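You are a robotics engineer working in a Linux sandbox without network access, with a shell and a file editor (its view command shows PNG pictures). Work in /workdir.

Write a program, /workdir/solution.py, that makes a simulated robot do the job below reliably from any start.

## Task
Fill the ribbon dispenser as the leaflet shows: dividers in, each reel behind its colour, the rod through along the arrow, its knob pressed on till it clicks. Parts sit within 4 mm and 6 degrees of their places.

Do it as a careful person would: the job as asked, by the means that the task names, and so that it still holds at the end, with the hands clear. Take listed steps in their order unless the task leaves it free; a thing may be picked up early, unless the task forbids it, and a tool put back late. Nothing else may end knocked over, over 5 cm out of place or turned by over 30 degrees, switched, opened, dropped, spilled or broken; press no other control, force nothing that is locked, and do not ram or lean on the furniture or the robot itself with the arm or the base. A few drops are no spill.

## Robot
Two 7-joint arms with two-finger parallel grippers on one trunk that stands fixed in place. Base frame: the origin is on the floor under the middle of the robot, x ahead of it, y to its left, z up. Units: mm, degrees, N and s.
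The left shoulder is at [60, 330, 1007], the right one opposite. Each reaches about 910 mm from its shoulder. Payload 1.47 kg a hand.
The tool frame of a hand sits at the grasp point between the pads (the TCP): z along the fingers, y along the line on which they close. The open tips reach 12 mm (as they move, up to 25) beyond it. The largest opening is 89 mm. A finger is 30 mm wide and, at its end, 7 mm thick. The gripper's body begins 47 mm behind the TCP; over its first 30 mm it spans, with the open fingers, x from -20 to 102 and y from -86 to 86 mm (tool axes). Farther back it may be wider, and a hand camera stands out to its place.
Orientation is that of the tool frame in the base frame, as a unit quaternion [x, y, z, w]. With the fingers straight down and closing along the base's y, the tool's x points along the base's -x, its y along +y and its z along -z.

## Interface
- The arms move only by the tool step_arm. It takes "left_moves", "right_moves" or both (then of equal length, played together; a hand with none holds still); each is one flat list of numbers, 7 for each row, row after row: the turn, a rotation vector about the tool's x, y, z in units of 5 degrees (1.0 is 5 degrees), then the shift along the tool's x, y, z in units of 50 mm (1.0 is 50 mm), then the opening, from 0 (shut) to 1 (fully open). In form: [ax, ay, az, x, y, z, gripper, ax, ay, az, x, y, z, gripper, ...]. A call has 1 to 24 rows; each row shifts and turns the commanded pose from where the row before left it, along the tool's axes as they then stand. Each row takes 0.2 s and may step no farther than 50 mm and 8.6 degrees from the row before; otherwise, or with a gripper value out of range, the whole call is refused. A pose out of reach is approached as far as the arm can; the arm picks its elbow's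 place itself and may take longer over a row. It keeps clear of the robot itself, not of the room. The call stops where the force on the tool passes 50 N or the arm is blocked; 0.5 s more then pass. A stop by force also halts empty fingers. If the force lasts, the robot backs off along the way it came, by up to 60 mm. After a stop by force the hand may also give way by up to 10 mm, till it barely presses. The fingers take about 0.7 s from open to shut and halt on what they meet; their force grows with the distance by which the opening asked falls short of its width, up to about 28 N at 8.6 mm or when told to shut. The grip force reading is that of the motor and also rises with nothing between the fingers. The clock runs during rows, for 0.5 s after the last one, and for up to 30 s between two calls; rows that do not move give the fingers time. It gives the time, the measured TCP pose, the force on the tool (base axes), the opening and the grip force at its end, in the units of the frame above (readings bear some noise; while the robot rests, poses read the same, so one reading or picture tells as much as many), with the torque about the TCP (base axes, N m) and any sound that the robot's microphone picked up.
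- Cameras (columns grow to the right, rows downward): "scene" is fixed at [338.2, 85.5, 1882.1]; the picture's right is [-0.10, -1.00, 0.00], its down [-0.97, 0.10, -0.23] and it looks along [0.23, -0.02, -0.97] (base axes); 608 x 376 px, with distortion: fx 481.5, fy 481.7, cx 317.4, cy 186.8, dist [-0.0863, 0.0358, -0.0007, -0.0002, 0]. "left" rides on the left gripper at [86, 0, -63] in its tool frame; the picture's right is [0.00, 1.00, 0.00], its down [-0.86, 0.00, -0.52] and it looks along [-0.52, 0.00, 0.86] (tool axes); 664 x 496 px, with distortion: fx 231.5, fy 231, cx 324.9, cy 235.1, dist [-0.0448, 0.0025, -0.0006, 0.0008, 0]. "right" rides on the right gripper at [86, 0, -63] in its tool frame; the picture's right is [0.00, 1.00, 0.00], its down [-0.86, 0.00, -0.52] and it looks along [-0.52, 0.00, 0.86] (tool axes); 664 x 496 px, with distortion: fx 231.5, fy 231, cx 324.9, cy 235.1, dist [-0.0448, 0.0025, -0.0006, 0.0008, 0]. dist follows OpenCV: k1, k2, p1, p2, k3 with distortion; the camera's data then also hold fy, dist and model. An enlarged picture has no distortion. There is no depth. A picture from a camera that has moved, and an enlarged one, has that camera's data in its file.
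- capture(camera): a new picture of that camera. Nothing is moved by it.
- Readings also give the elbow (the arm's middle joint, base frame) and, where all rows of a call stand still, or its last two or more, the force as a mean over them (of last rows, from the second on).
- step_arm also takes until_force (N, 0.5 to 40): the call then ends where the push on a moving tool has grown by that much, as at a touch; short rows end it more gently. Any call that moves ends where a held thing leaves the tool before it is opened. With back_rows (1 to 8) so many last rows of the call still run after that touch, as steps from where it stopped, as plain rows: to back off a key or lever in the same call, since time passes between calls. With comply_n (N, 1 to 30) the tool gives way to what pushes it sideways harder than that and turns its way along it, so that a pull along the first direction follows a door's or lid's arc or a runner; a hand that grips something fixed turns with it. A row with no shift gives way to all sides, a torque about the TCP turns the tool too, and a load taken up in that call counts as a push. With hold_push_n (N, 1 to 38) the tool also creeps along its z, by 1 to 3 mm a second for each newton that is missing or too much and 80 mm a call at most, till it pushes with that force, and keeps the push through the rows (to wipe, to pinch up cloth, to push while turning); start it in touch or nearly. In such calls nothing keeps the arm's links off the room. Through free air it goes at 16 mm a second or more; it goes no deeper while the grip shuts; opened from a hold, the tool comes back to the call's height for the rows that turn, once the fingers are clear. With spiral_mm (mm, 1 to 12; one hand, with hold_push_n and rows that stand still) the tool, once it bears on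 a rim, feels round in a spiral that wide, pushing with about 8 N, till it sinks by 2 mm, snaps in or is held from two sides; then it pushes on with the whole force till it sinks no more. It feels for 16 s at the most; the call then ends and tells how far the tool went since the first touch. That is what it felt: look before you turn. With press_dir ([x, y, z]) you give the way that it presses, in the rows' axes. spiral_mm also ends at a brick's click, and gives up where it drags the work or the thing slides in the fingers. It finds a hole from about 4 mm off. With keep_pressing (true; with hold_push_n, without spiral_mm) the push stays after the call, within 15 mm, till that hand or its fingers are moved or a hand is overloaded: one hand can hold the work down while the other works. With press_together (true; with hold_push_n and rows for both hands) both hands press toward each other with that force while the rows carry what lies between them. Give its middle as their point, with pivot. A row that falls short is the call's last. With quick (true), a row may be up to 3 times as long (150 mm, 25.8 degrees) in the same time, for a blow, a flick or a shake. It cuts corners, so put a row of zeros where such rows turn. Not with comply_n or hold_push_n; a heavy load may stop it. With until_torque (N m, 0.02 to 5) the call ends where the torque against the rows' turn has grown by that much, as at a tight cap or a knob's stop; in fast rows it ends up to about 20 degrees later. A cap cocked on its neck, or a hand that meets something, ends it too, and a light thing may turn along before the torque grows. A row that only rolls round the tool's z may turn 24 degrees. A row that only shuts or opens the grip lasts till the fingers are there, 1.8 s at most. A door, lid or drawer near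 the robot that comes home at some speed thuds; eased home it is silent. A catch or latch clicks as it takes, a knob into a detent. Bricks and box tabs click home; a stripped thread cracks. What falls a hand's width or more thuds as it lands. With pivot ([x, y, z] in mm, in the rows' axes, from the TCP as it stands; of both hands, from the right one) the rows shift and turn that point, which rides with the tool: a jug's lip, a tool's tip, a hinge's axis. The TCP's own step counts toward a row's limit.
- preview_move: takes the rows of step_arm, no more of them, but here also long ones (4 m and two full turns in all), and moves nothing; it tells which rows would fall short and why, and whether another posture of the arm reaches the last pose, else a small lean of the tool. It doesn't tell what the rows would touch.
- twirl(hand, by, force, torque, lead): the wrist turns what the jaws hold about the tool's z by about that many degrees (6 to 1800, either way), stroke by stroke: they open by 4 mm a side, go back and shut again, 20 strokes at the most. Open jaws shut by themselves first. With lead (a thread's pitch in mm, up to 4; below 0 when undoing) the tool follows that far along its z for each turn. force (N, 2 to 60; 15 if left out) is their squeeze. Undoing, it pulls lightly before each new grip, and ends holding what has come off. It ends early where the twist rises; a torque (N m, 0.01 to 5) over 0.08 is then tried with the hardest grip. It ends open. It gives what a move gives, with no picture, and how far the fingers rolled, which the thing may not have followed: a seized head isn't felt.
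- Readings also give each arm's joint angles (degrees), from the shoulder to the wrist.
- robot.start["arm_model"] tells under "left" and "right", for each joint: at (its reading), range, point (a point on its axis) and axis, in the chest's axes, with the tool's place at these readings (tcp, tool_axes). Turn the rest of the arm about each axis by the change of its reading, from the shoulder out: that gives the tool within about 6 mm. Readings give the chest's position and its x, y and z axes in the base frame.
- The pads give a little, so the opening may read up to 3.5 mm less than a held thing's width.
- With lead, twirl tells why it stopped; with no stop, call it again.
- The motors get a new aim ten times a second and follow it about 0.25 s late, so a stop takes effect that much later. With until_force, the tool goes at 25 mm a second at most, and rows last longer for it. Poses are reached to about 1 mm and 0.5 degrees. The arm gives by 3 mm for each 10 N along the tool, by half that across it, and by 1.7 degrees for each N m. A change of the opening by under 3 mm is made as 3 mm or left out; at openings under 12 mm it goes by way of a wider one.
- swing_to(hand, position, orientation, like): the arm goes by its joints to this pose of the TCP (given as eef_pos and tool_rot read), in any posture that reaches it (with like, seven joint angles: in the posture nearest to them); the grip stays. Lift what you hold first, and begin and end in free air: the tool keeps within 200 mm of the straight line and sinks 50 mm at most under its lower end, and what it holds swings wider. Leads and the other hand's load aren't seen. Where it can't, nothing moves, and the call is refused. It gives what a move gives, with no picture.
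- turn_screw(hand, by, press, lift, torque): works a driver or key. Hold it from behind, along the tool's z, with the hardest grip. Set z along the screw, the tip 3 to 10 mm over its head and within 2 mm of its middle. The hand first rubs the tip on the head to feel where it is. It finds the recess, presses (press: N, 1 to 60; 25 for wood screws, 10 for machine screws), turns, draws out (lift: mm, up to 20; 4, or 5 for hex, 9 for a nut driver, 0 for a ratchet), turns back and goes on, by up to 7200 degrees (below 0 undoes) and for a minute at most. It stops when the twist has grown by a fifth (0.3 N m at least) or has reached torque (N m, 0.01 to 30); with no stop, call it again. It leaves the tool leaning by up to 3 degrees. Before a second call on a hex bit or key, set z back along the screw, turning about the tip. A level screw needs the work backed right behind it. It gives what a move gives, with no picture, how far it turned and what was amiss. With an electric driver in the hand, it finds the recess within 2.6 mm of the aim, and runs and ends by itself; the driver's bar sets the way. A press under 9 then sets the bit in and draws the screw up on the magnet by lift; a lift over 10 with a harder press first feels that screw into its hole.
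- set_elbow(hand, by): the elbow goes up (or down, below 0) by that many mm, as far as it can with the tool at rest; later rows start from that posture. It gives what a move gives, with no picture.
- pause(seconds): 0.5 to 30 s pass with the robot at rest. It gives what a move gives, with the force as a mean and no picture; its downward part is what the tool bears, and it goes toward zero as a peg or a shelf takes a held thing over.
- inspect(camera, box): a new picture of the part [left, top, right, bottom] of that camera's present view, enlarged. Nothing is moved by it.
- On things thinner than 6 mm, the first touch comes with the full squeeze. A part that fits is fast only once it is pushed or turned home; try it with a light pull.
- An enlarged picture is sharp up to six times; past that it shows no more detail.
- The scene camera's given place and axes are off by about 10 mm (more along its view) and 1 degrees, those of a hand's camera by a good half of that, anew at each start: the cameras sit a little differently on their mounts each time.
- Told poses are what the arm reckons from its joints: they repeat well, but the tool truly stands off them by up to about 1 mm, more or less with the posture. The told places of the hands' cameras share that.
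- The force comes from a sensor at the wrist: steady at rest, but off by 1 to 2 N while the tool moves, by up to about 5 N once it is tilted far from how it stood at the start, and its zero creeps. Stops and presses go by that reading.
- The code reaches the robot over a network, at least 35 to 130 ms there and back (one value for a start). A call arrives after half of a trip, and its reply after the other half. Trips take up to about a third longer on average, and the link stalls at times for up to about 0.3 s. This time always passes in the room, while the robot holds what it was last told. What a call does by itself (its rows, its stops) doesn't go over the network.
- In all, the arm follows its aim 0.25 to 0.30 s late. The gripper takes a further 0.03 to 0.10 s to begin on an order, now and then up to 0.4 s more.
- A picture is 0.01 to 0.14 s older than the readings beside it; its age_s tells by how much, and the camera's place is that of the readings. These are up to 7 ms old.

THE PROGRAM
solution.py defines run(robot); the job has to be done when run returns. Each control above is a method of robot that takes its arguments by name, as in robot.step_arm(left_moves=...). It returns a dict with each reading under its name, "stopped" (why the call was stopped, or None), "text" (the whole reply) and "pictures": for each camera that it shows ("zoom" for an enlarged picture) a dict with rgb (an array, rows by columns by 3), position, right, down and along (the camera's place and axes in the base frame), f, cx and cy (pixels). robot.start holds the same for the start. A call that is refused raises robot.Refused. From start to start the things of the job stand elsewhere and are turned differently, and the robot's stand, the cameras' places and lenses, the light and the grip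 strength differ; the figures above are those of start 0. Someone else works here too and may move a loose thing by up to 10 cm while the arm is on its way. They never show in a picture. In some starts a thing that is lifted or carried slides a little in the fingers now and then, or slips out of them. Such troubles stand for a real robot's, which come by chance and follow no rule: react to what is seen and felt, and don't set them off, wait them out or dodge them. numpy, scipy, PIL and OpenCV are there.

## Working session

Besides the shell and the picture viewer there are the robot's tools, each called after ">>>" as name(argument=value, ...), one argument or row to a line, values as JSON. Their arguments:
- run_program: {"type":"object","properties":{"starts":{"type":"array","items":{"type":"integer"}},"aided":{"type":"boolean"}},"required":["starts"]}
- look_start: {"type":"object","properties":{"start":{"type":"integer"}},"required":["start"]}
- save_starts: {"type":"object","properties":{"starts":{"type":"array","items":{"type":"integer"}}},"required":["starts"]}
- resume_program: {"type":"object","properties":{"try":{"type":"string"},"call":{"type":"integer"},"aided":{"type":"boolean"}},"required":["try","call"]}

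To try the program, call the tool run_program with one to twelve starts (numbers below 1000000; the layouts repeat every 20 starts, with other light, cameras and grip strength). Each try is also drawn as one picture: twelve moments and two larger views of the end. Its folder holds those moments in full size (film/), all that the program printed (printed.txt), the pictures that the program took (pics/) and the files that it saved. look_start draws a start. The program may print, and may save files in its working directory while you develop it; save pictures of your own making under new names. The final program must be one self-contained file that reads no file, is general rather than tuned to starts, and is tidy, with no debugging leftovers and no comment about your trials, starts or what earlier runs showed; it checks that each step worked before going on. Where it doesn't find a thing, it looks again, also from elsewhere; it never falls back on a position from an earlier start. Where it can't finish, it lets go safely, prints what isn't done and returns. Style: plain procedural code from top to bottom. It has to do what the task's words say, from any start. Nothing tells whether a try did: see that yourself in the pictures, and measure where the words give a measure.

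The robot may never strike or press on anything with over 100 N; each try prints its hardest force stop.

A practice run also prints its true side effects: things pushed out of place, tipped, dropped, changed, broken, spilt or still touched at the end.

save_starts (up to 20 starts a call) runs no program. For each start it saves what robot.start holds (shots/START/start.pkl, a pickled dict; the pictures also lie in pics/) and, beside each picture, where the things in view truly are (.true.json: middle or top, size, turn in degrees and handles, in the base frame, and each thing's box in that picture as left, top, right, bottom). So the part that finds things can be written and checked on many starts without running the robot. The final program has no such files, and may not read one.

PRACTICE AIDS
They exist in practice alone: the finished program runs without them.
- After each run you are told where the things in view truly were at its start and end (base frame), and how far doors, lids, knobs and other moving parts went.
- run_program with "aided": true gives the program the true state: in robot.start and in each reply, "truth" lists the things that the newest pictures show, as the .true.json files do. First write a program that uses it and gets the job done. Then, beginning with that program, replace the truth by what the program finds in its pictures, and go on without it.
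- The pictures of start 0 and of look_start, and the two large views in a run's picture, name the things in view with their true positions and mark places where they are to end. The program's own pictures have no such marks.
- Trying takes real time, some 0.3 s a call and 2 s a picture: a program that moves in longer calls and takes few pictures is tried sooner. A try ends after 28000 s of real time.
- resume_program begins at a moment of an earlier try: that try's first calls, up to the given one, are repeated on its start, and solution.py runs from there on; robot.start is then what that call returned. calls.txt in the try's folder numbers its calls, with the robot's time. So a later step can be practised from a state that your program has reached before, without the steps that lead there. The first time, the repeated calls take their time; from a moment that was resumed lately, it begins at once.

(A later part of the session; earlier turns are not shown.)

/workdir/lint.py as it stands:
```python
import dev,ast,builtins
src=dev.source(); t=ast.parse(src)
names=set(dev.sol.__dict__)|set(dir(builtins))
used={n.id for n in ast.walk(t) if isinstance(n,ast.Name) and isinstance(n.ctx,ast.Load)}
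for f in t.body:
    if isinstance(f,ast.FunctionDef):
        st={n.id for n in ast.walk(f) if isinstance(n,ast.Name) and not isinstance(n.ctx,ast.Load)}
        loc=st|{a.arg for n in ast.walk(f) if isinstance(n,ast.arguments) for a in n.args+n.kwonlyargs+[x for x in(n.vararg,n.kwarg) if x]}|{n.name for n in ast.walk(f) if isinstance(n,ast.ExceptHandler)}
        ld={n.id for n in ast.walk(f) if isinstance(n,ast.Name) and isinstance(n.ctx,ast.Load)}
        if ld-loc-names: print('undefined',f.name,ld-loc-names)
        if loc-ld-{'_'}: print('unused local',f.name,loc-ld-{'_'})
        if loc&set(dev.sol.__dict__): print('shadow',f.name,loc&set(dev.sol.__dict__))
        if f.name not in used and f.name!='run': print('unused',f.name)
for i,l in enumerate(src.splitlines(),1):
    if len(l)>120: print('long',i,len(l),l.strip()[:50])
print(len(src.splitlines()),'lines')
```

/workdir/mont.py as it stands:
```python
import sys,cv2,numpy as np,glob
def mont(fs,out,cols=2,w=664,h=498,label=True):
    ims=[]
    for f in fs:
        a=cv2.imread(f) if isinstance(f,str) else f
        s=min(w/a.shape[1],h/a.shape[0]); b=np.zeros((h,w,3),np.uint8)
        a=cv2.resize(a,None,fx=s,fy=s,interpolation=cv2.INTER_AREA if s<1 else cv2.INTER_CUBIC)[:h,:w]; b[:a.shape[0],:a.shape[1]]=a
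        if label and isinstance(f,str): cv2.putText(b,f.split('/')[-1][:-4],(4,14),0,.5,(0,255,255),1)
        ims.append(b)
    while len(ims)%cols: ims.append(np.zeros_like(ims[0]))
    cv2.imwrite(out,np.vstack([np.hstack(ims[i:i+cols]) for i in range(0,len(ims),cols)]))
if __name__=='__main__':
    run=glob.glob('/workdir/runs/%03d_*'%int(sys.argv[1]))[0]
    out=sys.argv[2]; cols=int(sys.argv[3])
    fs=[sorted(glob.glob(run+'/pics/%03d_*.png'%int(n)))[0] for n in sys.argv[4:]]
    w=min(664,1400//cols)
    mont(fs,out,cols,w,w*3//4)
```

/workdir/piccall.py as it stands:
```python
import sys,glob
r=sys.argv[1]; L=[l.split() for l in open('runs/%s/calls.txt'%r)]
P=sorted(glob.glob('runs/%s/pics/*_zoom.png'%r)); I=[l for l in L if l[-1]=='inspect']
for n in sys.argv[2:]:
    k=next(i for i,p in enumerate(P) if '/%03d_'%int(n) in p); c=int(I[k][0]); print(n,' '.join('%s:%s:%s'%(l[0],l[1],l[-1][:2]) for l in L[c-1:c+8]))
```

View /workdir/my/ends.png

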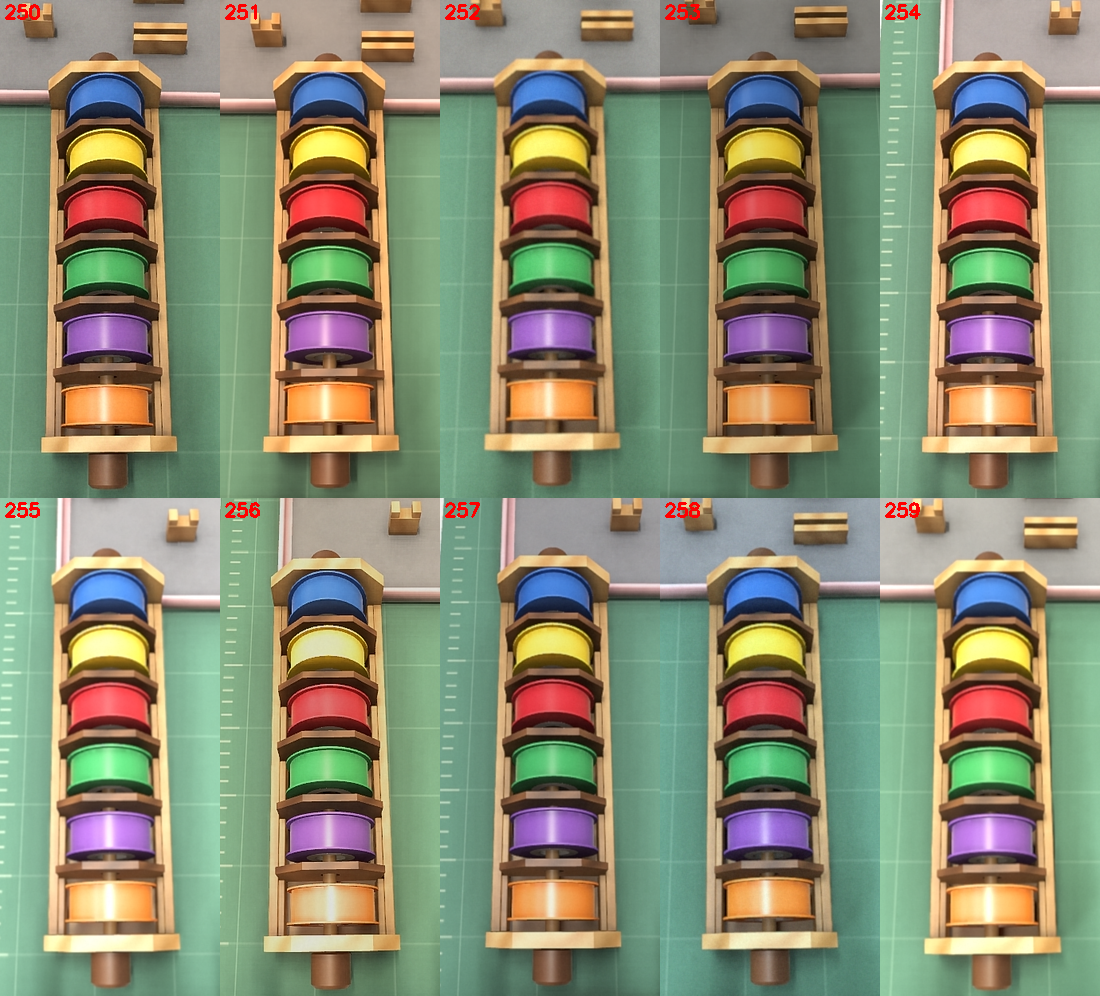

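```bash
cd /workdir && python3 -c "
from mont import mont
fs=['runs/056_start253/pics/%03d_zoom.png'%n for n in (129,133,134,136,140,153,157,158,160,171,173,176,177,180,183,196,199,200,203,206)]
mont(fs,'my/m253.png',5,280,210)
"; python3 piccall.py 056_start253 113 140 160 183 206; for n in 140 160 183 206; do cut -c1-170 runs/056_start253/pics/${n}_zoom.json; echo; done
```

```text
113 93:142.1:in 94:143.2:st 95:145.8:st 96:147.5:st 97:149.9:st 98:154.0:st 99:155.3:st 100:156.8:st 101:158.4:st
140 115:190.8:in 116:191.9:st 117:194.6:st 118:196.0:st 119:197.6:st 120:198.9:st 121:200.3:st 122:202.0:st 123:205.0:sw
160 133:223.0:in 134:225.9:sw 135:227.8:st 136:230.4:st 137:233.5:st 138:235.1:st 139:236.2:st 140:239.9:sw 141:241.3:st
183 153:265.4:in 154:266.6:st 155:269.2:st 156:271.7:st 157:273.2:st 158:274.8:st 159:276.0:st 160:279.5:sw 161:280.9:st
206 173:305.0:in 174:306.2:st 175:308.8:st 176:310.5:st 177:312.9:st 178:316.0:st 179:316.1:in 180:319.9:st 181:323.1:st
{"position": [488.8, -26.1, 921.3], "right": [-0.1539, 0.9865, 0.0563], "down": [0.7272, 0.0745, 0.6824], "along": [0.669, 0.146, -0.7288], "f": 776.3, "cx": 342.4, "cy":

{"position": [484.7, -85.7, 1013.7], "right": [0.0006, -1.0, -0.0061], "down": [-0.961, -0.0022, 0.2766], "along": [-0.2766, 0.0057, -0.961], "f": 888.7, "cx": 754.3, "cy

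{"position": [582.0, 153.9, 898.1], "right": [1.0, 0.0005, -0.0008], "down": [0.0008, -0.8558, 0.5173], "along": [-0.0004, -0.5173, -0.8559], "f": 887.3, "cx": 343.6, "cy

{"position": [598.7, 154.6, 897.5], "right": [1.0, -0.0017, 0.0018], "down": [-0.0024, -0.8586, 0.5126], "along": [0.0007, -0.5126, -0.8586], "f": 917.2, "cx": 354.2, "cy
```

View /workdir/my/m253.png

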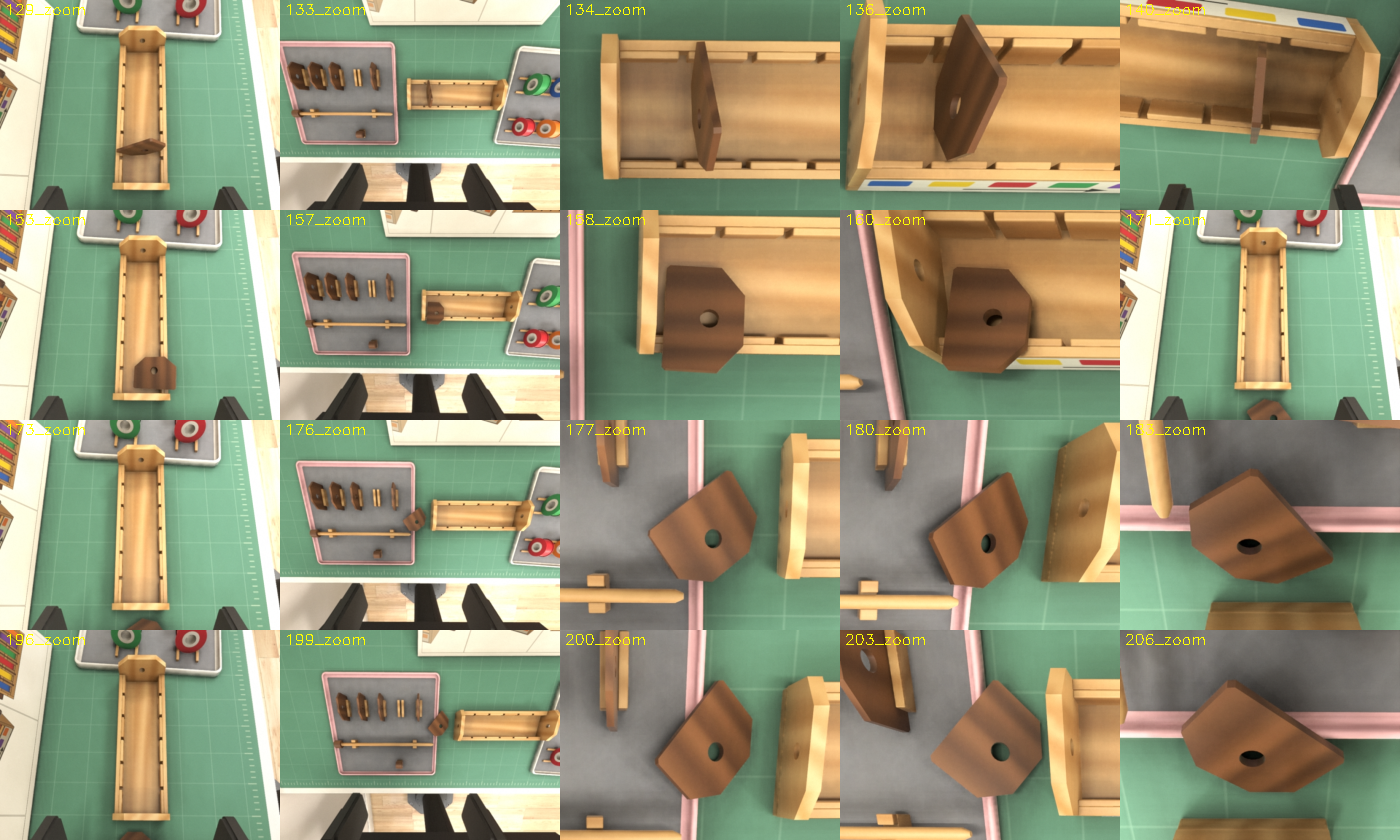

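>>> run_program(
  starts=[260,261,262,263,264,265,266,267,268,269],
)

```text
start 260: the program ran to its end; ended at 1013 s after 577 calls; force stops 0; side effects: none; picture: runs/057_start260/film.png
truly, at the start (base frame, mm): dispenser frame middle [581.0, -10.0, 768.0], turned 153.0 degrees; ribbon divider middle [687.0, 426.0, 768.0], turned -90.0 degrees; ribbon divider middle [687.0, 378.0, 768.0], turned -90.0 degrees; ribbon divider middle [687.0, 330.0, 768.0], turned -90.0 degrees; ribbon divider middle [687.0, 282.0, 768.0], turned -90.0 degrees; ribbon divider middle [687.0, 234.0, 768.0], turned -90.0 degrees; blue satin reel middle [670.0, -260.0, 771.0], turned -180.0 degrees; yellow satin reel middle [560.0, -335.0, 771.0], turned -180.0 degrees; red satin reel middle [560.0, -185.0, 771.0], turned -180.0 degrees; green satin reel middle [670.0, -185.0, 771.0], turned -180.0 degrees; purple satin reel middle [670.0, -335.0, 771.0], turned -180.0 degrees; orange satin reel middle [560.0, -260.0, 771.0], turned -180.0 degrees; ribbon rod middle [594.0, 330.0, 763.0], turned 0.0 degrees; rod end knob middle [535.0, 290.0, 762.0], turned -82.0 degrees; white reel tray middle [630.0, -260.0, 746.0], turned -90.0 degrees; pink parts tray middle [635.0, 330.0, 752.0], turned -90.0 degrees
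truly, at the end (base frame, mm): dispenser frame middle [539.0, 43.0, 768.0], turned -90.0 degrees; ribbon divider middle [539.0, 119.0, 773.0], turned -90.0 degrees; ribbon divider middle [539.0, 81.0, 773.0], turned -90.0 degrees; ribbon divider middle [539.0, 43.0, 773.0], turned -90.0 degrees; ribbon divider middle [539.0, 5.0, 773.0], turned -90.0 degrees; ribbon divider middle [539.0, -33.0, 773.0], turned -90.0 degrees; blue satin reel middle [540.0, 137.0, 776.0], turned 0.0 degrees; yellow satin reel middle [540.0, 99.0, 776.0], turned 0.0 degrees; red satin reel middle [540.0, 61.0, 776.0], turned 0.0 degrees; green satin reel middle [540.0, 23.0, 776.0], turned 0.0 degrees; purple satin reel middle [540.0, -15.0, 776.0], turned 0.0 degrees; orange satin reel middle [540.0, -53.0, 776.0], turned 0.0 degrees; ribbon rod middle [539.0, 46.0, 775.0], turned 0.0 degrees; rod end knob middle [539.0, -87.0, 775.0], turned 0.0 degrees; pink parts tray middle [635.0, 330.0, 752.0], turned -90.0 degrees; white reel tray middle [630.0, -260.0, 746.0], turned -90.0 degrees
The dispenser is filled.

start 261: the program ran to its end; ended at 985 s after 541 calls; force stops 0; side effects: none; picture: runs/057_start261/film.png
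truly, at the start (base frame, mm): dispenser frame middle [464.0, 3.0, 768.0], turned -168.0 degrees; ribbon divider middle [537.0, 326.0, 768.0], turned -90.0 degrees; ribbon divider middle [537.0, 278.0, 768.0], turned -90.0 degrees; ribbon divider middle [537.0, 230.0, 768.0], turned -90.0 degrees; ribbon divider middle [537.0, 182.0, 768.0], turned -90.0 degrees; ribbon divider middle [537.0, 134.0, 768.0], turned -90.0 degrees; blue satin reel middle [507.0, -342.0, 771.0], turned 178.0 degrees; yellow satin reel middle [394.0, -413.0, 771.0], turned 178.0 degrees; red satin reel middle [399.0, -263.0, 771.0], turned 178.0 degrees; green satin reel middle [509.0, -267.0, 771.0], turned 178.0 degrees; purple satin reel middle [504.0, -417.0, 771.0], turned 178.0 degrees; orange satin reel middle [397.0, -338.0, 771.0], turned 178.0 degrees; ribbon rod middle [444.0, 230.0, 763.0], turned 0.0 degrees; rod end knob middle [385.0, 190.0, 762.0], turned -82.0 degrees; pink parts tray middle [485.0, 230.0, 752.0], turned -90.0 degrees; white reel tray middle [467.0, -341.0, 746.0], turned -92.0 degrees
truly, at the end (base frame, mm): dispenser frame middle [496.0, -53.0, 768.0], turned -90.0 degrees; ribbon divider middle [496.0, -14.0, 773.0], turned -90.0 degrees; ribbon divider middle [496.0, 23.0, 773.0], turned -90.0 degrees; ribbon divider middle [495.0, -128.0, 773.0], turned -90.0 degrees; ribbon divider middle [495.0, -90.0, 773.0], turned -91.0 degrees; ribbon divider middle [496.0, -52.0, 773.0], turned -90.0 degrees; blue satin reel middle [496.0, 42.0, 776.0], turned 180.0 degrees; yellow satin reel middle [496.0, 3.0, 776.0], turned 180.0 degrees; red satin reel middle [495.0, -34.0, 776.0], turned 180.0 degrees; green satin reel middle [496.0, -72.0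, 776.0], turned 179.0 degrees; purple satin reel middle [495.0, -110.0, 776.0], turned 180.0 degrees; orange satin reel middle [496.0, -149.0, 776.0], turned 179.0 degrees; ribbon rod middle [495.0, -50.0, 775.0], turned 0.0 degrees; rod end knob middle [495.0, -183.0, 775.0], turned 179.0 degrees; white reel tray middle [467.0, -341.0, 746.0], turned -92.0 degrees; pink parts tray middle [485.0, 230.0, 752.0], turned -90.0 degrees
The dispenser is filled.

start 262: the program ran to its end; ended at 941 s after 537 calls; force stops 0; side effects: none; picture: runs/057_start262/film.png
truly, at the start (base frame, mm): dispenser frame middle [521.0, 53.0, 768.0], turned -1.0 degrees; ribbon divider middle [587.0, 426.0, 768.0], turned -90.0 degrees; ribbon divider middle [587.0, 378.0, 768.0], turned -90.0 degrees; ribbon divider middle [587.0, 330.0, 768.0], turned -90.0 degrees; ribbon divider middle [587.0, 282.0, 768.0], turned -90.0 degrees; ribbon divider middle [587.0, 234.0, 768.0], turned -90.0 degrees; blue satin reel middle [557.0, -260.0, 771.0], turned -180.0 degrees; yellow satin reel middle [447.0, -335.0, 771.0], turned -180.0 degrees; red satin reel middle [447.0, -185.0, 771.0], turned -180.0 degrees; green satin reel middle [557.0, -185.0, 771.0], turned -180.0 degrees; purple satin reel middle [557.0, -335.0, 771.0], turned -180.0 degrees; orange satin reel middle [447.0, -260.0, 771.0], turned -180.0 degrees; ribbon rod middle [494.0, 330.0, 763.0], turned 0.0 degrees; rod end knob middle [435.0, 290.0, 762.0], turned -82.0 degrees; pink parts tray middle [535.0, 330.0, 752.0], turned -90.0 degrees; white reel tray middle [517.0, -260.0, 746.0], turned -90.0 degrees
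truly, at the end (base frame, mm): dispenser frame middle [545.0, 37.0, 768.0], turned -90.0 degrees; ribbon divider middle [545.0, 114.0, 773.0], turned -90.0 degrees; ribbon divider middle [546.0, 37.0, 773.0], turned -90.0 degrees; ribbon divider middle [545.0, 75.0, 773.0], turned -90.0 degrees; ribbon divider middle [546.0, -38.0, 773.0], turned -90.0 degrees; ribbon divider middle [546.0, -1.0, 773.0], turned -90.0 degrees; blue satin reel middle [545.0, 133.0, 776.0], turned 0.0 degrees; yellow satin reel middle [546.0, 94.0, 776.0], turned -179.0 degrees; red satin reel middle [545.0, 57.0, 776.0], turned -179.0 degrees; green satin reel middle [546.0, 19.0, 776.0], turned 180.0 degrees; purple satin reel middle [547.0, -19.0, 776.0], turned -179.0 degrees; orange satin reel middle [546.0, -57.0, 776.0], turned -180.0 degrees; ribbon rod middle [545.0, 40.0, 775.0], turned 0.0 degrees; rod end knob middle [546.0, -93.0, 775.0], turned 1.0 degrees; pink parts tray middle [535.0, 330.0, 752.0], turned -90.0 degrees; white reel tray middle [517.0, -260.0, 746.0], turned -90.0 degrees
The dispenser is filled.

start 263: the program ran to its end; ended at 1033 s after 585 calls; force stops 0; side effects: none; picture: runs/057_start263/film.png
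truly, at the start (base frame, mm): dispenser frame middle [538.0, -88.0, 768.0], turned 14.0 degrees; ribbon divider middle [637.0, 276.0, 768.0], turned -90.0 degrees; ribbon divider middle [637.0, 228.0, 768.0], turned -90.0 degrees; ribbon divider middle [637.0, 180.0, 768.0], turned -90.0 degrees; ribbon divider middle [637.0, 132.0, 768.0], turned -90.0 degrees; ribbon divider middle [637.0, 84.0, 768.0], turned -90.0 degrees; blue satin reel middle [620.0, -410.0, 771.0], turned -180.0 degrees; yellow satin reel middle [510.0, -485.0, 771.0], turned -180.0 degrees; red satin reel middle [510.0, -335.0, 771.0], turned -180.0 degrees; green satin reel middle [620.0, -335.0, 771.0], turned -180.0 degrees; purple satin reel middle [620.0, -485.0, 771.0], turned -180.0 degrees; orange satin reel middle [510.0, -410.0, 771.0], turned -180.0 degrees; ribbon rod middle [544.0, 180.0, 763.0], turned 0.0 degrees; rod end knob middle [485.0, 140.0, 762.0], turned -82.0 degrees; white reel tray middle [580.0, -410.0, 746.0], turned -90.0 degrees; pink parts tray middle [585.0, 180.0, 752.0], turned -90.0 degrees
truly, at the end (base frame, mm): dispenser frame middle [490.0, -111.0, 768.0], turned -90.0 degrees; ribbon divider middle [490.0, -35.0, 773.0], turned -90.0 degrees; ribbon divider middle [490.0, -74.0, 773.0], turned -90.0 degrees; ribbon divider middle [490.0, -111.0, 773.0], turned -89.0 degrees; ribbon divider middle [490.0, -187.0, 773.0], turned -90.0 degrees; ribbon divider middle [490.0, -149.0, 773.0], turned -90.0 degrees; blue satin reel middle [491.0, -17.0, 776.0], turned 0.0 degrees; yellow satin reel middle [490.0, -55.0, 776.0], turned 0.0 degrees; red satin reel middle [491.0, -94.0, 776.0], turned 0.0 degrees; green satin reel middle [490.0,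 -131.0, 776.0], turned 0.0 degrees; purple satin reel middle [490.0, -169.0, 776.0], turned 0.0 degrees; orange satin reel middle [490.0, -207.0, 776.0], turned 0.0 degrees; ribbon rod middle [490.0, -109.0, 775.0], turned 0.0 degrees; rod end knob middle [490.0, -241.0, 775.0], turned 180.0 degrees; white reel tray middle [581.0, -410.0, 746.0], turned -90.0 degrees; pink parts tray middle [585.0, 180.0, 752.0], turned -90.0 degrees
The dispenser is filled.

start 264: the program ran to its end; ended at 985 s after 566 calls; force stops 0; side effects: none; picture: runs/057_start264/film.png
truly, at the start (base frame, mm): dispenser frame middle [541.0, 82.0, 768.0], turned -20.0 degrees; ribbon divider middle [636.0, 470.0, 768.0], turned -93.0 degrees; ribbon divider middle [634.0, 422.0, 768.0], turned -93.0 degrees; ribbon divider middle [631.0, 374.0, 768.0], turned -93.0 degrees; ribbon divider middle [629.0, 326.0, 768.0], turned -93.0 degrees; ribbon divider middle [626.0, 279.0, 768.0], turned -93.0 degrees; blue satin reel middle [611.0, -195.0, 771.0], turned 180.0 degrees; yellow satin reel middle [501.0, -270.0, 771.0], turned 180.0 degrees; red satin reel middle [502.0, -120.0, 771.0], turned 180.0 degrees; green satin reel middle [612.0, -120.0, 771.0], turned 180.0 degrees; purple satin reel middle [611.0, -270.0, 771.0], turned 180.0 degrees; orange satin reel middle [501.0, -195.0, 771.0], turned 180.0 degrees; ribbon rod middle [538.0, 379.0, 763.0], turned -3.0 degrees; rod end knob middle [477.0, 342.0, 762.0], turned -85.0 degrees; white reel tray middle [571.0, -195.0, 746.0], turned -90.0 degrees; pink parts tray middle [579.0, 377.0, 752.0], turned -93.0 degrees
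truly, at the end (base frame, mm): dispenser frame middle [489.0, 96.0, 768.0], turned -89.0 degrees; ribbon divider middle [489.0, 96.0, 773.0], turned -89.0 degrees; ribbon divider middle [488.0, 173.0, 773.0], turned -89.0 degrees; ribbon divider middle [489.0, 134.0, 773.0], turned -90.0 degrees; ribbon divider middle [490.0, 59.0, 773.0], turned -89.0 degrees; ribbon divider middle [490.0, 21.0, 773.0], turned -89.0 degrees; blue satin reel middle [487.0, 192.0, 776.0], turned -179.0 degrees; yellow satin reel middle [488.0, 154.0, 776.0], turned -179.0 degrees; red satin reel middle [489.0, 115.0, 776.0], turned -179.0 degrees; green satin reel middle [489.0, 77.0, 776.0], turned 0.0 degrees; purple satin reel middle [490.0, 39.0, 776.0], turned 1.0 degrees; orange satin reel middle [489.0, 1.0, 776.0], turned -180.0 degrees; ribbon rod middle [489.0, 99.0, 775.0], turned 1.0 degrees; rod end knob middle [490.0, -34.0, 775.0], turned 1.0 degrees; pink parts tray middle [579.0, 377.0, 752.0], turned -93.0 degrees; white reel tray middle [571.0, -195.0, 746.0], turned -90.0 degrees
The dispenser is filled.

start 265: the program ran to its end; ended at 959 s after 559 calls; force stops 0; side effects: none; picture: runs/057_start265/film.png
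truly, at the start (base frame, mm): dispenser frame middle [461.0, -109.0, 768.0], turned -173.0 degrees; ribbon divider middle [537.0, 276.0, 768.0], turned -90.0 degrees; ribbon divider middle [537.0, 228.0, 768.0], turned -90.0 degrees; ribbon divider middle [537.0, 180.0, 768.0], turned -90.0 degrees; ribbon divider middle [537.0, 132.0, 768.0], turned -90.0 degrees; ribbon divider middle [537.0, 84.0, 768.0], turned -90.0 degrees; blue satin reel middle [510.0, -401.0, 771.0], turned 176.0 degrees; yellow satin reel middle [395.0, -468.0, 771.0], turned 176.0 degrees; red satin reel middle [405.0, -318.0, 771.0], turned 176.0 degrees; green satin reel middle [515.0, -326.0, 771.0], turned 176.0 degrees; purple satin reel middle [505.0, -475.0, 771.0], turned 176.0 degrees; orange satin reel middle [400.0, -393.0, 771.0], turned 176.0 degrees; ribbon rod middle [444.0, 180.0, 763.0], turned 0.0 degrees; rod end knob middle [385.0, 140.0, 762.0], turned -82.0 degrees; white reel tray middle [470.0, -398.0, 746.0], turned -94.0 degrees; pink parts tray middle [485.0, 180.0, 752.0], turned -90.0 degrees
truly, at the end (base frame, mm): dispenser frame middle [495.0, -109.0, 768.0], turned -90.0 degrees; ribbon divider middle [495.0, -33.0, 773.0], turned -90.0 degrees; ribbon divider middle [494.0, -109.0, 773.0], turned -90.0 degrees; ribbon divider middle [495.0, -71.0, 773.0], turned -90.0 degrees; ribbon divider middle [494.0, -185.0, 773.0], turned -90.0 degrees; ribbon divider middle [494.0, -147.0, 773.0], turned -90.0 degrees; blue satin reel middle [495.0, -14.0, 776.0], turned 180.0 degrees; yellow satin reel middle [496.0, -52.0, 776.0], turned 180.0 degrees; red satin reel middle [495.0, -90.0, 776.0], turned -180.0 degrees; green satin reel middle [495.0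, -128.0, 776.0], turned 0.0 degrees; purple satin reel middle [495.0, -166.0, 776.0], turned 0.0 degrees; orange satin reel middle [494.0, -204.0, 776.0], turned 0.0 degrees; ribbon rod middle [494.0, -106.0, 775.0], turned 0.0 degrees; rod end knob middle [494.0, -239.0, 775.0], turned 179.0 degrees; white reel tray middle [470.0, -398.0, 746.0], turned -94.0 degrees; pink parts tray middle [484.0, 180.0, 752.0], turned -90.0 degrees
Trouble: the divider 2 slipped out.
The dispenser is filled.

start 266: the program ran to its end; ended at 1010 s after 543 calls; force stops 0; side effects: none; picture: runs/057_start266/film.png
truly, at the start (base frame, mm): dispenser frame middle [566.0, -27.0, 768.0], turned 117.0 degrees; ribbon divider middle [637.0, 376.0, 768.0], turned -90.0 degrees; ribbon divider middle [637.0, 328.0, 768.0], turned -90.0 degrees; ribbon divider middle [637.0, 280.0, 768.0], turned -90.0 degrees; ribbon divider middle [637.0, 232.0, 768.0], turned -90.0 degrees; ribbon divider middle [637.0, 184.0, 768.0], turned -90.0 degrees; blue satin reel middle [620.0, -310.0, 771.0], turned -180.0 degrees; yellow satin reel middle [510.0, -385.0, 771.0], turned -180.0 degrees; red satin reel middle [510.0, -235.0, 771.0], turned -180.0 degrees; green satin reel middle [620.0, -235.0, 771.0], turned -180.0 degrees; purple satin reel middle [620.0, -385.0, 771.0], turned -180.0 degrees; orange satin reel middle [510.0, -310.0, 771.0], turned -180.0 degrees; ribbon rod middle [544.0, 280.0, 763.0], turned 0.0 degrees; rod end knob middle [485.0, 240.0, 762.0], turned -82.0 degrees; pink parts tray middle [585.0, 280.0, 752.0], turned -90.0 degrees; white reel tray middle [580.0, -310.0, 746.0], turned -90.0 degrees
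truly, at the end (base frame, mm): dispenser frame middle [594.0, -5.0, 768.0], turned -90.0 degrees; ribbon divider middle [594.0, 71.0, 773.0], turned -90.0 degrees; ribbon divider middle [594.0, -5.0, 773.0], turned -89.0 degrees; ribbon divider middle [594.0, 33.0, 773.0], turned -90.0 degrees; ribbon divider middle [594.0, -81.0, 773.0], turned -90.0 degrees; ribbon divider middle [594.0, -43.0, 773.0], turned -90.0 degrees; blue satin reel middle [594.0, 89.0, 776.0], turned -180.0 degrees; yellow satin reel middle [593.0, 51.0, 776.0], turned 0.0 degrees; red satin reel middle [595.0, 13.0, 776.0], turned 0.0 degrees; green satin reel middle [595.0, -25.0, 776.0], turned 0.0 degrees; purple satin reel middle [595.0, -63.0, 776.0], turned 0.0 degrees; orange satin reel middle [595.0, -101.0, 776.0], turned 0.0 degrees; ribbon rod middle [594.0, -2.0, 775.0], turned 0.0 degrees; rod end knob middle [594.0, -135.0, 775.0], turned 0.0 degrees; white reel tray middle [581.0, -310.0, 746.0], turned -90.0 degrees; pink parts tray middle [585.0, 280.0, 752.0], turned -90.0 degrees
The dispenser is filled.

start 267: the program ran to its end; ended at 1025 s after 585 calls; force stops 0; side effects: none; picture: runs/057_start267/film.png
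truly, at the start (base frame, mm): dispenser frame middle [638.0, -136.0, 768.0], turned -31.0 degrees; ribbon divider middle [737.0, 276.0, 768.0], turned -90.0 degrees; ribbon divider middle [737.0, 228.0, 768.0], turned -90.0 degrees; ribbon divider middle [737.0, 180.0, 768.0], turned -90.0 degrees; ribbon divider middle [737.0, 132.0, 768.0], turned -90.0 degrees; ribbon divider middle [737.0, 84.0, 768.0], turned -90.0 degrees; blue satin reel middle [732.0, -396.0, 771.0], turned -179.0 degrees; yellow satin reel middle [624.0, -473.0, 771.0], turned -179.0 degrees; red satin reel middle [620.0, -323.0, 771.0], turned -179.0 degrees; green satin reel middle [730.0, -321.0, 771.0], turned -179.0 degrees; purple satin reel middle [734.0, -471.0, 771.0], turned -179.0 degrees; orange satin reel middle [622.0, -398.0, 771.0], turned -179.0 degrees; ribbon rod middle [644.0, 180.0, 763.0], turned 0.0 degrees; rod end knob middle [585.0, 140.0, 762.0], turned -82.0 degrees
truly, at the end (base frame, mm): dispenser frame middle [590.0, -89.0, 768.0], turned -90.0 degrees; ribbon divider middle [589.0, -51.0, 773.0], turned -89.0 degrees; ribbon divider middle [589.0, -13.0, 773.0], turned -89.0 degrees; ribbon divider middle [590.0, -127.0, 773.0], turned -89.0 degrees; ribbon divider middle [590.0, -165.0, 773.0], turned -90.0 degrees; ribbon divider middle [589.0, -89.0, 773.0], turned -90.0 degrees; blue satin reel middle [590.0, 6.0, 776.0], turned 0.0 degrees; yellow satin reel middle [590.0, -32.0, 776.0], turned 1.0 degrees; red satin reel middle [590.0, -70.0, 776.0], turned 0.0 degrees; green satin reel middle [590.0, -108.0, 776.0], turned 1.0 degrees; purple satin reel middle [590.0, -146.0, 776.0], turned 0.0 degrees; orange satin reel middle [590.0, -185.0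, 776.0], turned 1.0 degrees; ribbon rod middle [589.0, -86.0, 775.0], turned 0.0 degrees; rod end knob middle [590.0, -219.0, 775.0], turned 0.0 degrees; white reel tray middle [693.0, -397.0, 746.0], turned -89.0 degrees; pink parts tray middle [684.0, 180.0, 752.0], turned -90.0 degrees
The dispenser is filled.

start 268: the program ran to its end; ended at 1077 s after 581 calls; force stops 0; side effects: none; picture: runs/057_start268/film.png
truly, at the start (base frame, mm): dispenser frame middle [574.0, -89.0, 768.0], turned -10.0 degrees; ribbon divider middle [687.0, 326.0, 768.0], turned -90.0 degrees; ribbon divider middle [687.0, 278.0, 768.0], turned -90.0 degrees; ribbon divider middle [687.0, 230.0, 768.0], turned -90.0 degrees; ribbon divider middle [687.0, 182.0, 768.0], turned -90.0 degrees; ribbon divider middle [687.0, 134.0, 768.0], turned -90.0 degrees; blue satin reel middle [674.0, -339.0, 771.0], turned -180.0 degrees; yellow satin reel middle [564.0, -414.0, 771.0], turned -180.0 degrees; red satin reel middle [564.0, -264.0, 771.0], turned -180.0 degrees; green satin reel middle [674.0, -264.0, 771.0], turned -180.0 degrees; purple satin reel middle [674.0, -414.0, 771.0], turned -180.0 degrees; orange satin reel middle [564.0, -339.0, 771.0], turned -180.0 degrees; ribbon rod middle [594.0, 230.0, 763.0], turned 0.0 degrees; rod end knob middle [535.0, 190.0, 762.0], turned -82.0 degrees; white reel tray middle [634.0, -339.0, 746.0], turned -90.0 degrees
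truly, at the end (base frame, mm): dispenser frame middle [540.0, -49.0, 768.0], turned -90.0 degrees; ribbon divider middle [539.0, -11.0, 773.0], turned -90.0 degrees; ribbon divider middle [539.0, 27.0, 773.0], turned -90.0 degrees; ribbon divider middle [539.0, -87.0, 773.0], turned -90.0 degrees; ribbon divider middle [539.0, -126.0, 773.0], turned -90.0 degrees; ribbon divider middle [539.0, -49.0, 773.0], turned -90.0 degrees; blue satin reel middle [540.0, 46.0, 776.0], turned 0.0 degrees; yellow satin reel middle [540.0, 8.0, 776.0], turned -180.0 degrees; red satin reel middle [540.0, -31.0, 776.0], turned 180.0 degrees; green satin reel middle [540.0, -69.0, 776.0], turned 0.0 degrees; purple satin reel middle [539.0, -107.0, 776.0], turned 0.0 degrees; orange satin reel middle [540.0, -144.0, 776.0], turned 0.0 degrees; ribbon rod middle [539.0, -47.0, 775.0], turned 0.0 degrees; rod end knob middle [539.0, -179.0, 775.0], turned 0.0 degrees; white reel tray middle [635.0, -339.0, 746.0], turned -90.0 degrees; pink parts tray middle [635.0, 230.0, 752.0], turned -90.0 degrees
The dispenser is filled.

start 269: the program ran to its end; ended at 980 s after 568 calls; force stops 0; side effects: none; picture: runs/057_start269/film.png
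truly, at the start (base frame, mm): dispenser frame middle [488.0, -119.0, 768.0], turned -76.0 degrees; ribbon divider middle [539.0, 276.0, 768.0], turned -91.0 degrees; ribbon divider middle [538.0, 228.0, 768.0], turned -91.0 degrees; ribbon divider middle [537.0, 180.0, 768.0], turned -91.0 degrees; ribbon divider middle [536.0, 132.0, 768.0], turned -91.0 degrees; ribbon divider middle [535.0, 84.0, 768.0], turned -91.0 degrees; blue satin reel middle [508.0, -399.0, 771.0], turned -178.0 degrees; yellow satin reel middle [400.0, -477.0, 771.0], turned -178.0 degrees; red satin reel middle [396.0, -327.0, 771.0], turned -178.0 degrees; green satin reel middle [506.0, -324.0, 771.0], turned -178.0 degrees; purple satin reel middle [510.0, -474.0, 771.0], turned -178.0 degrees; orange satin reel middle [398.0, -402.0, 771.0], turned -178.0 degrees; ribbon rod middle [444.0, 181.0, 763.0], turned -1.0 degrees; rod end knob middle [384.0, 143.0, 762.0], turned -83.0 degrees; white reel tray middle [468.0, -400.0, 746.0], turned -88.0 degrees; pink parts tray middle [485.0, 181.0, 752.0], turned -91.0 degrees
truly, at the end (base frame, mm): dispenser frame middle [498.0, -106.0, 768.0], turned -90.0 degrees; ribbon divider middle [497.0, -106.0, 773.0], turned -90.0 degrees; ribbon divider middle [497.0, -68.0, 773.0], turned -90.0 degrees; ribbon divider middle [497.0, -30.0, 773.0], turned -90.0 degrees; ribbon divider middle [497.0, -182.0, 773.0], turned -90.0 degrees; ribbon divider middle [497.0, -144.0, 773.0], turned -90.0 degrees; blue satin reel middle [497.0, -11.0, 776.0], turned -180.0 degrees; yellow satin reel middle [497.0, -49.0, 776.0], turned 0.0 degrees; red satin reel middle [497.0, -88.0, 776.0], turned 0.0 degrees; green satin reel middle [498.0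, -125.0, 776.0], turned 0.0 degrees; purple satin reel middle [498.0, -163.0, 776.0], turned 0.0 degrees; orange satin reel middle [498.0, -202.0, 776.0], turned 0.0 degrees; ribbon rod middle [497.0, -103.0, 775.0], turned 0.0 degrees; rod end knob middle [497.0, -236.0, 775.0], turned 180.0 degrees; white reel tray middle [468.0, -400.0, 746.0], turned -88.0 degrees; pink parts tray middle [485.0, 181.0, 752.0], turned -91.0 degrees
Trouble: the frame is not where it was.
The dispenser is filled.
```

```bash
cd /workdir; cmp solution.py final_056.py && cmp solution.py runs/057_start269/solution.py && echo "same as tried"; python3 lint.py; grep -n -E 'open\(|pickle|imread|imwrite|truth|import (os|sys|json)|TODO|debug' solution.py; grep -n 'print(' solution.py; python3 - <<'EOF'
import glob,cv2
from mont import mont
ims=[]
for s in range(260,270):
    P=sorted(glob.glob('runs/057_start%d/pics/*_zoom.png'%s),key=lambda p:int(p.split('/')[-1].split('_')[0]))
    a=cv2.imread(P[-1])[:,222:442].copy(); cv2.putText(a,str(s),(4,18),0,.6,(0,0,255),2); ims.append(a)
mont(ims,'my/ends.png',10,130,294)
EOF
```

```text
same as tried
1660 lines
1318:        print(f"Trouble: {trouble}.")
1329:                print(f"Trouble: {trouble}.")
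1653:        print("The dispenser is filled.")
1656:        print(f"Stopped: {trouble}. Not done: {', '.join(undone)}.")
1660:        print(f"The hands are not clear: {trouble}.")
```

View /workdir/my/ends.png

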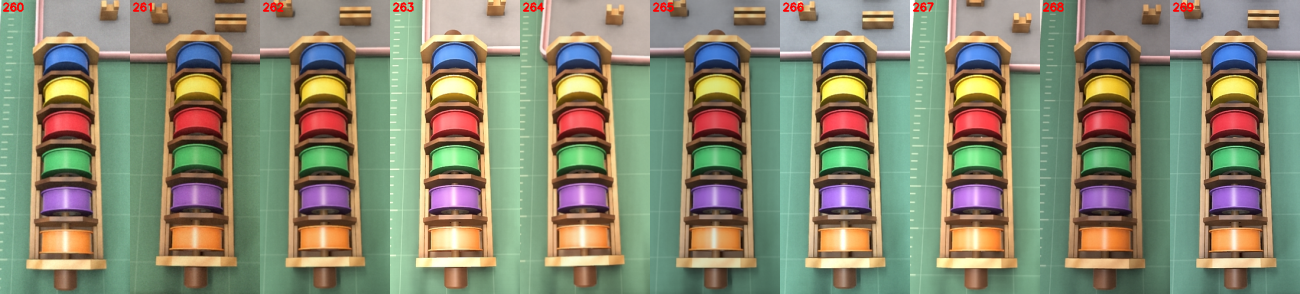

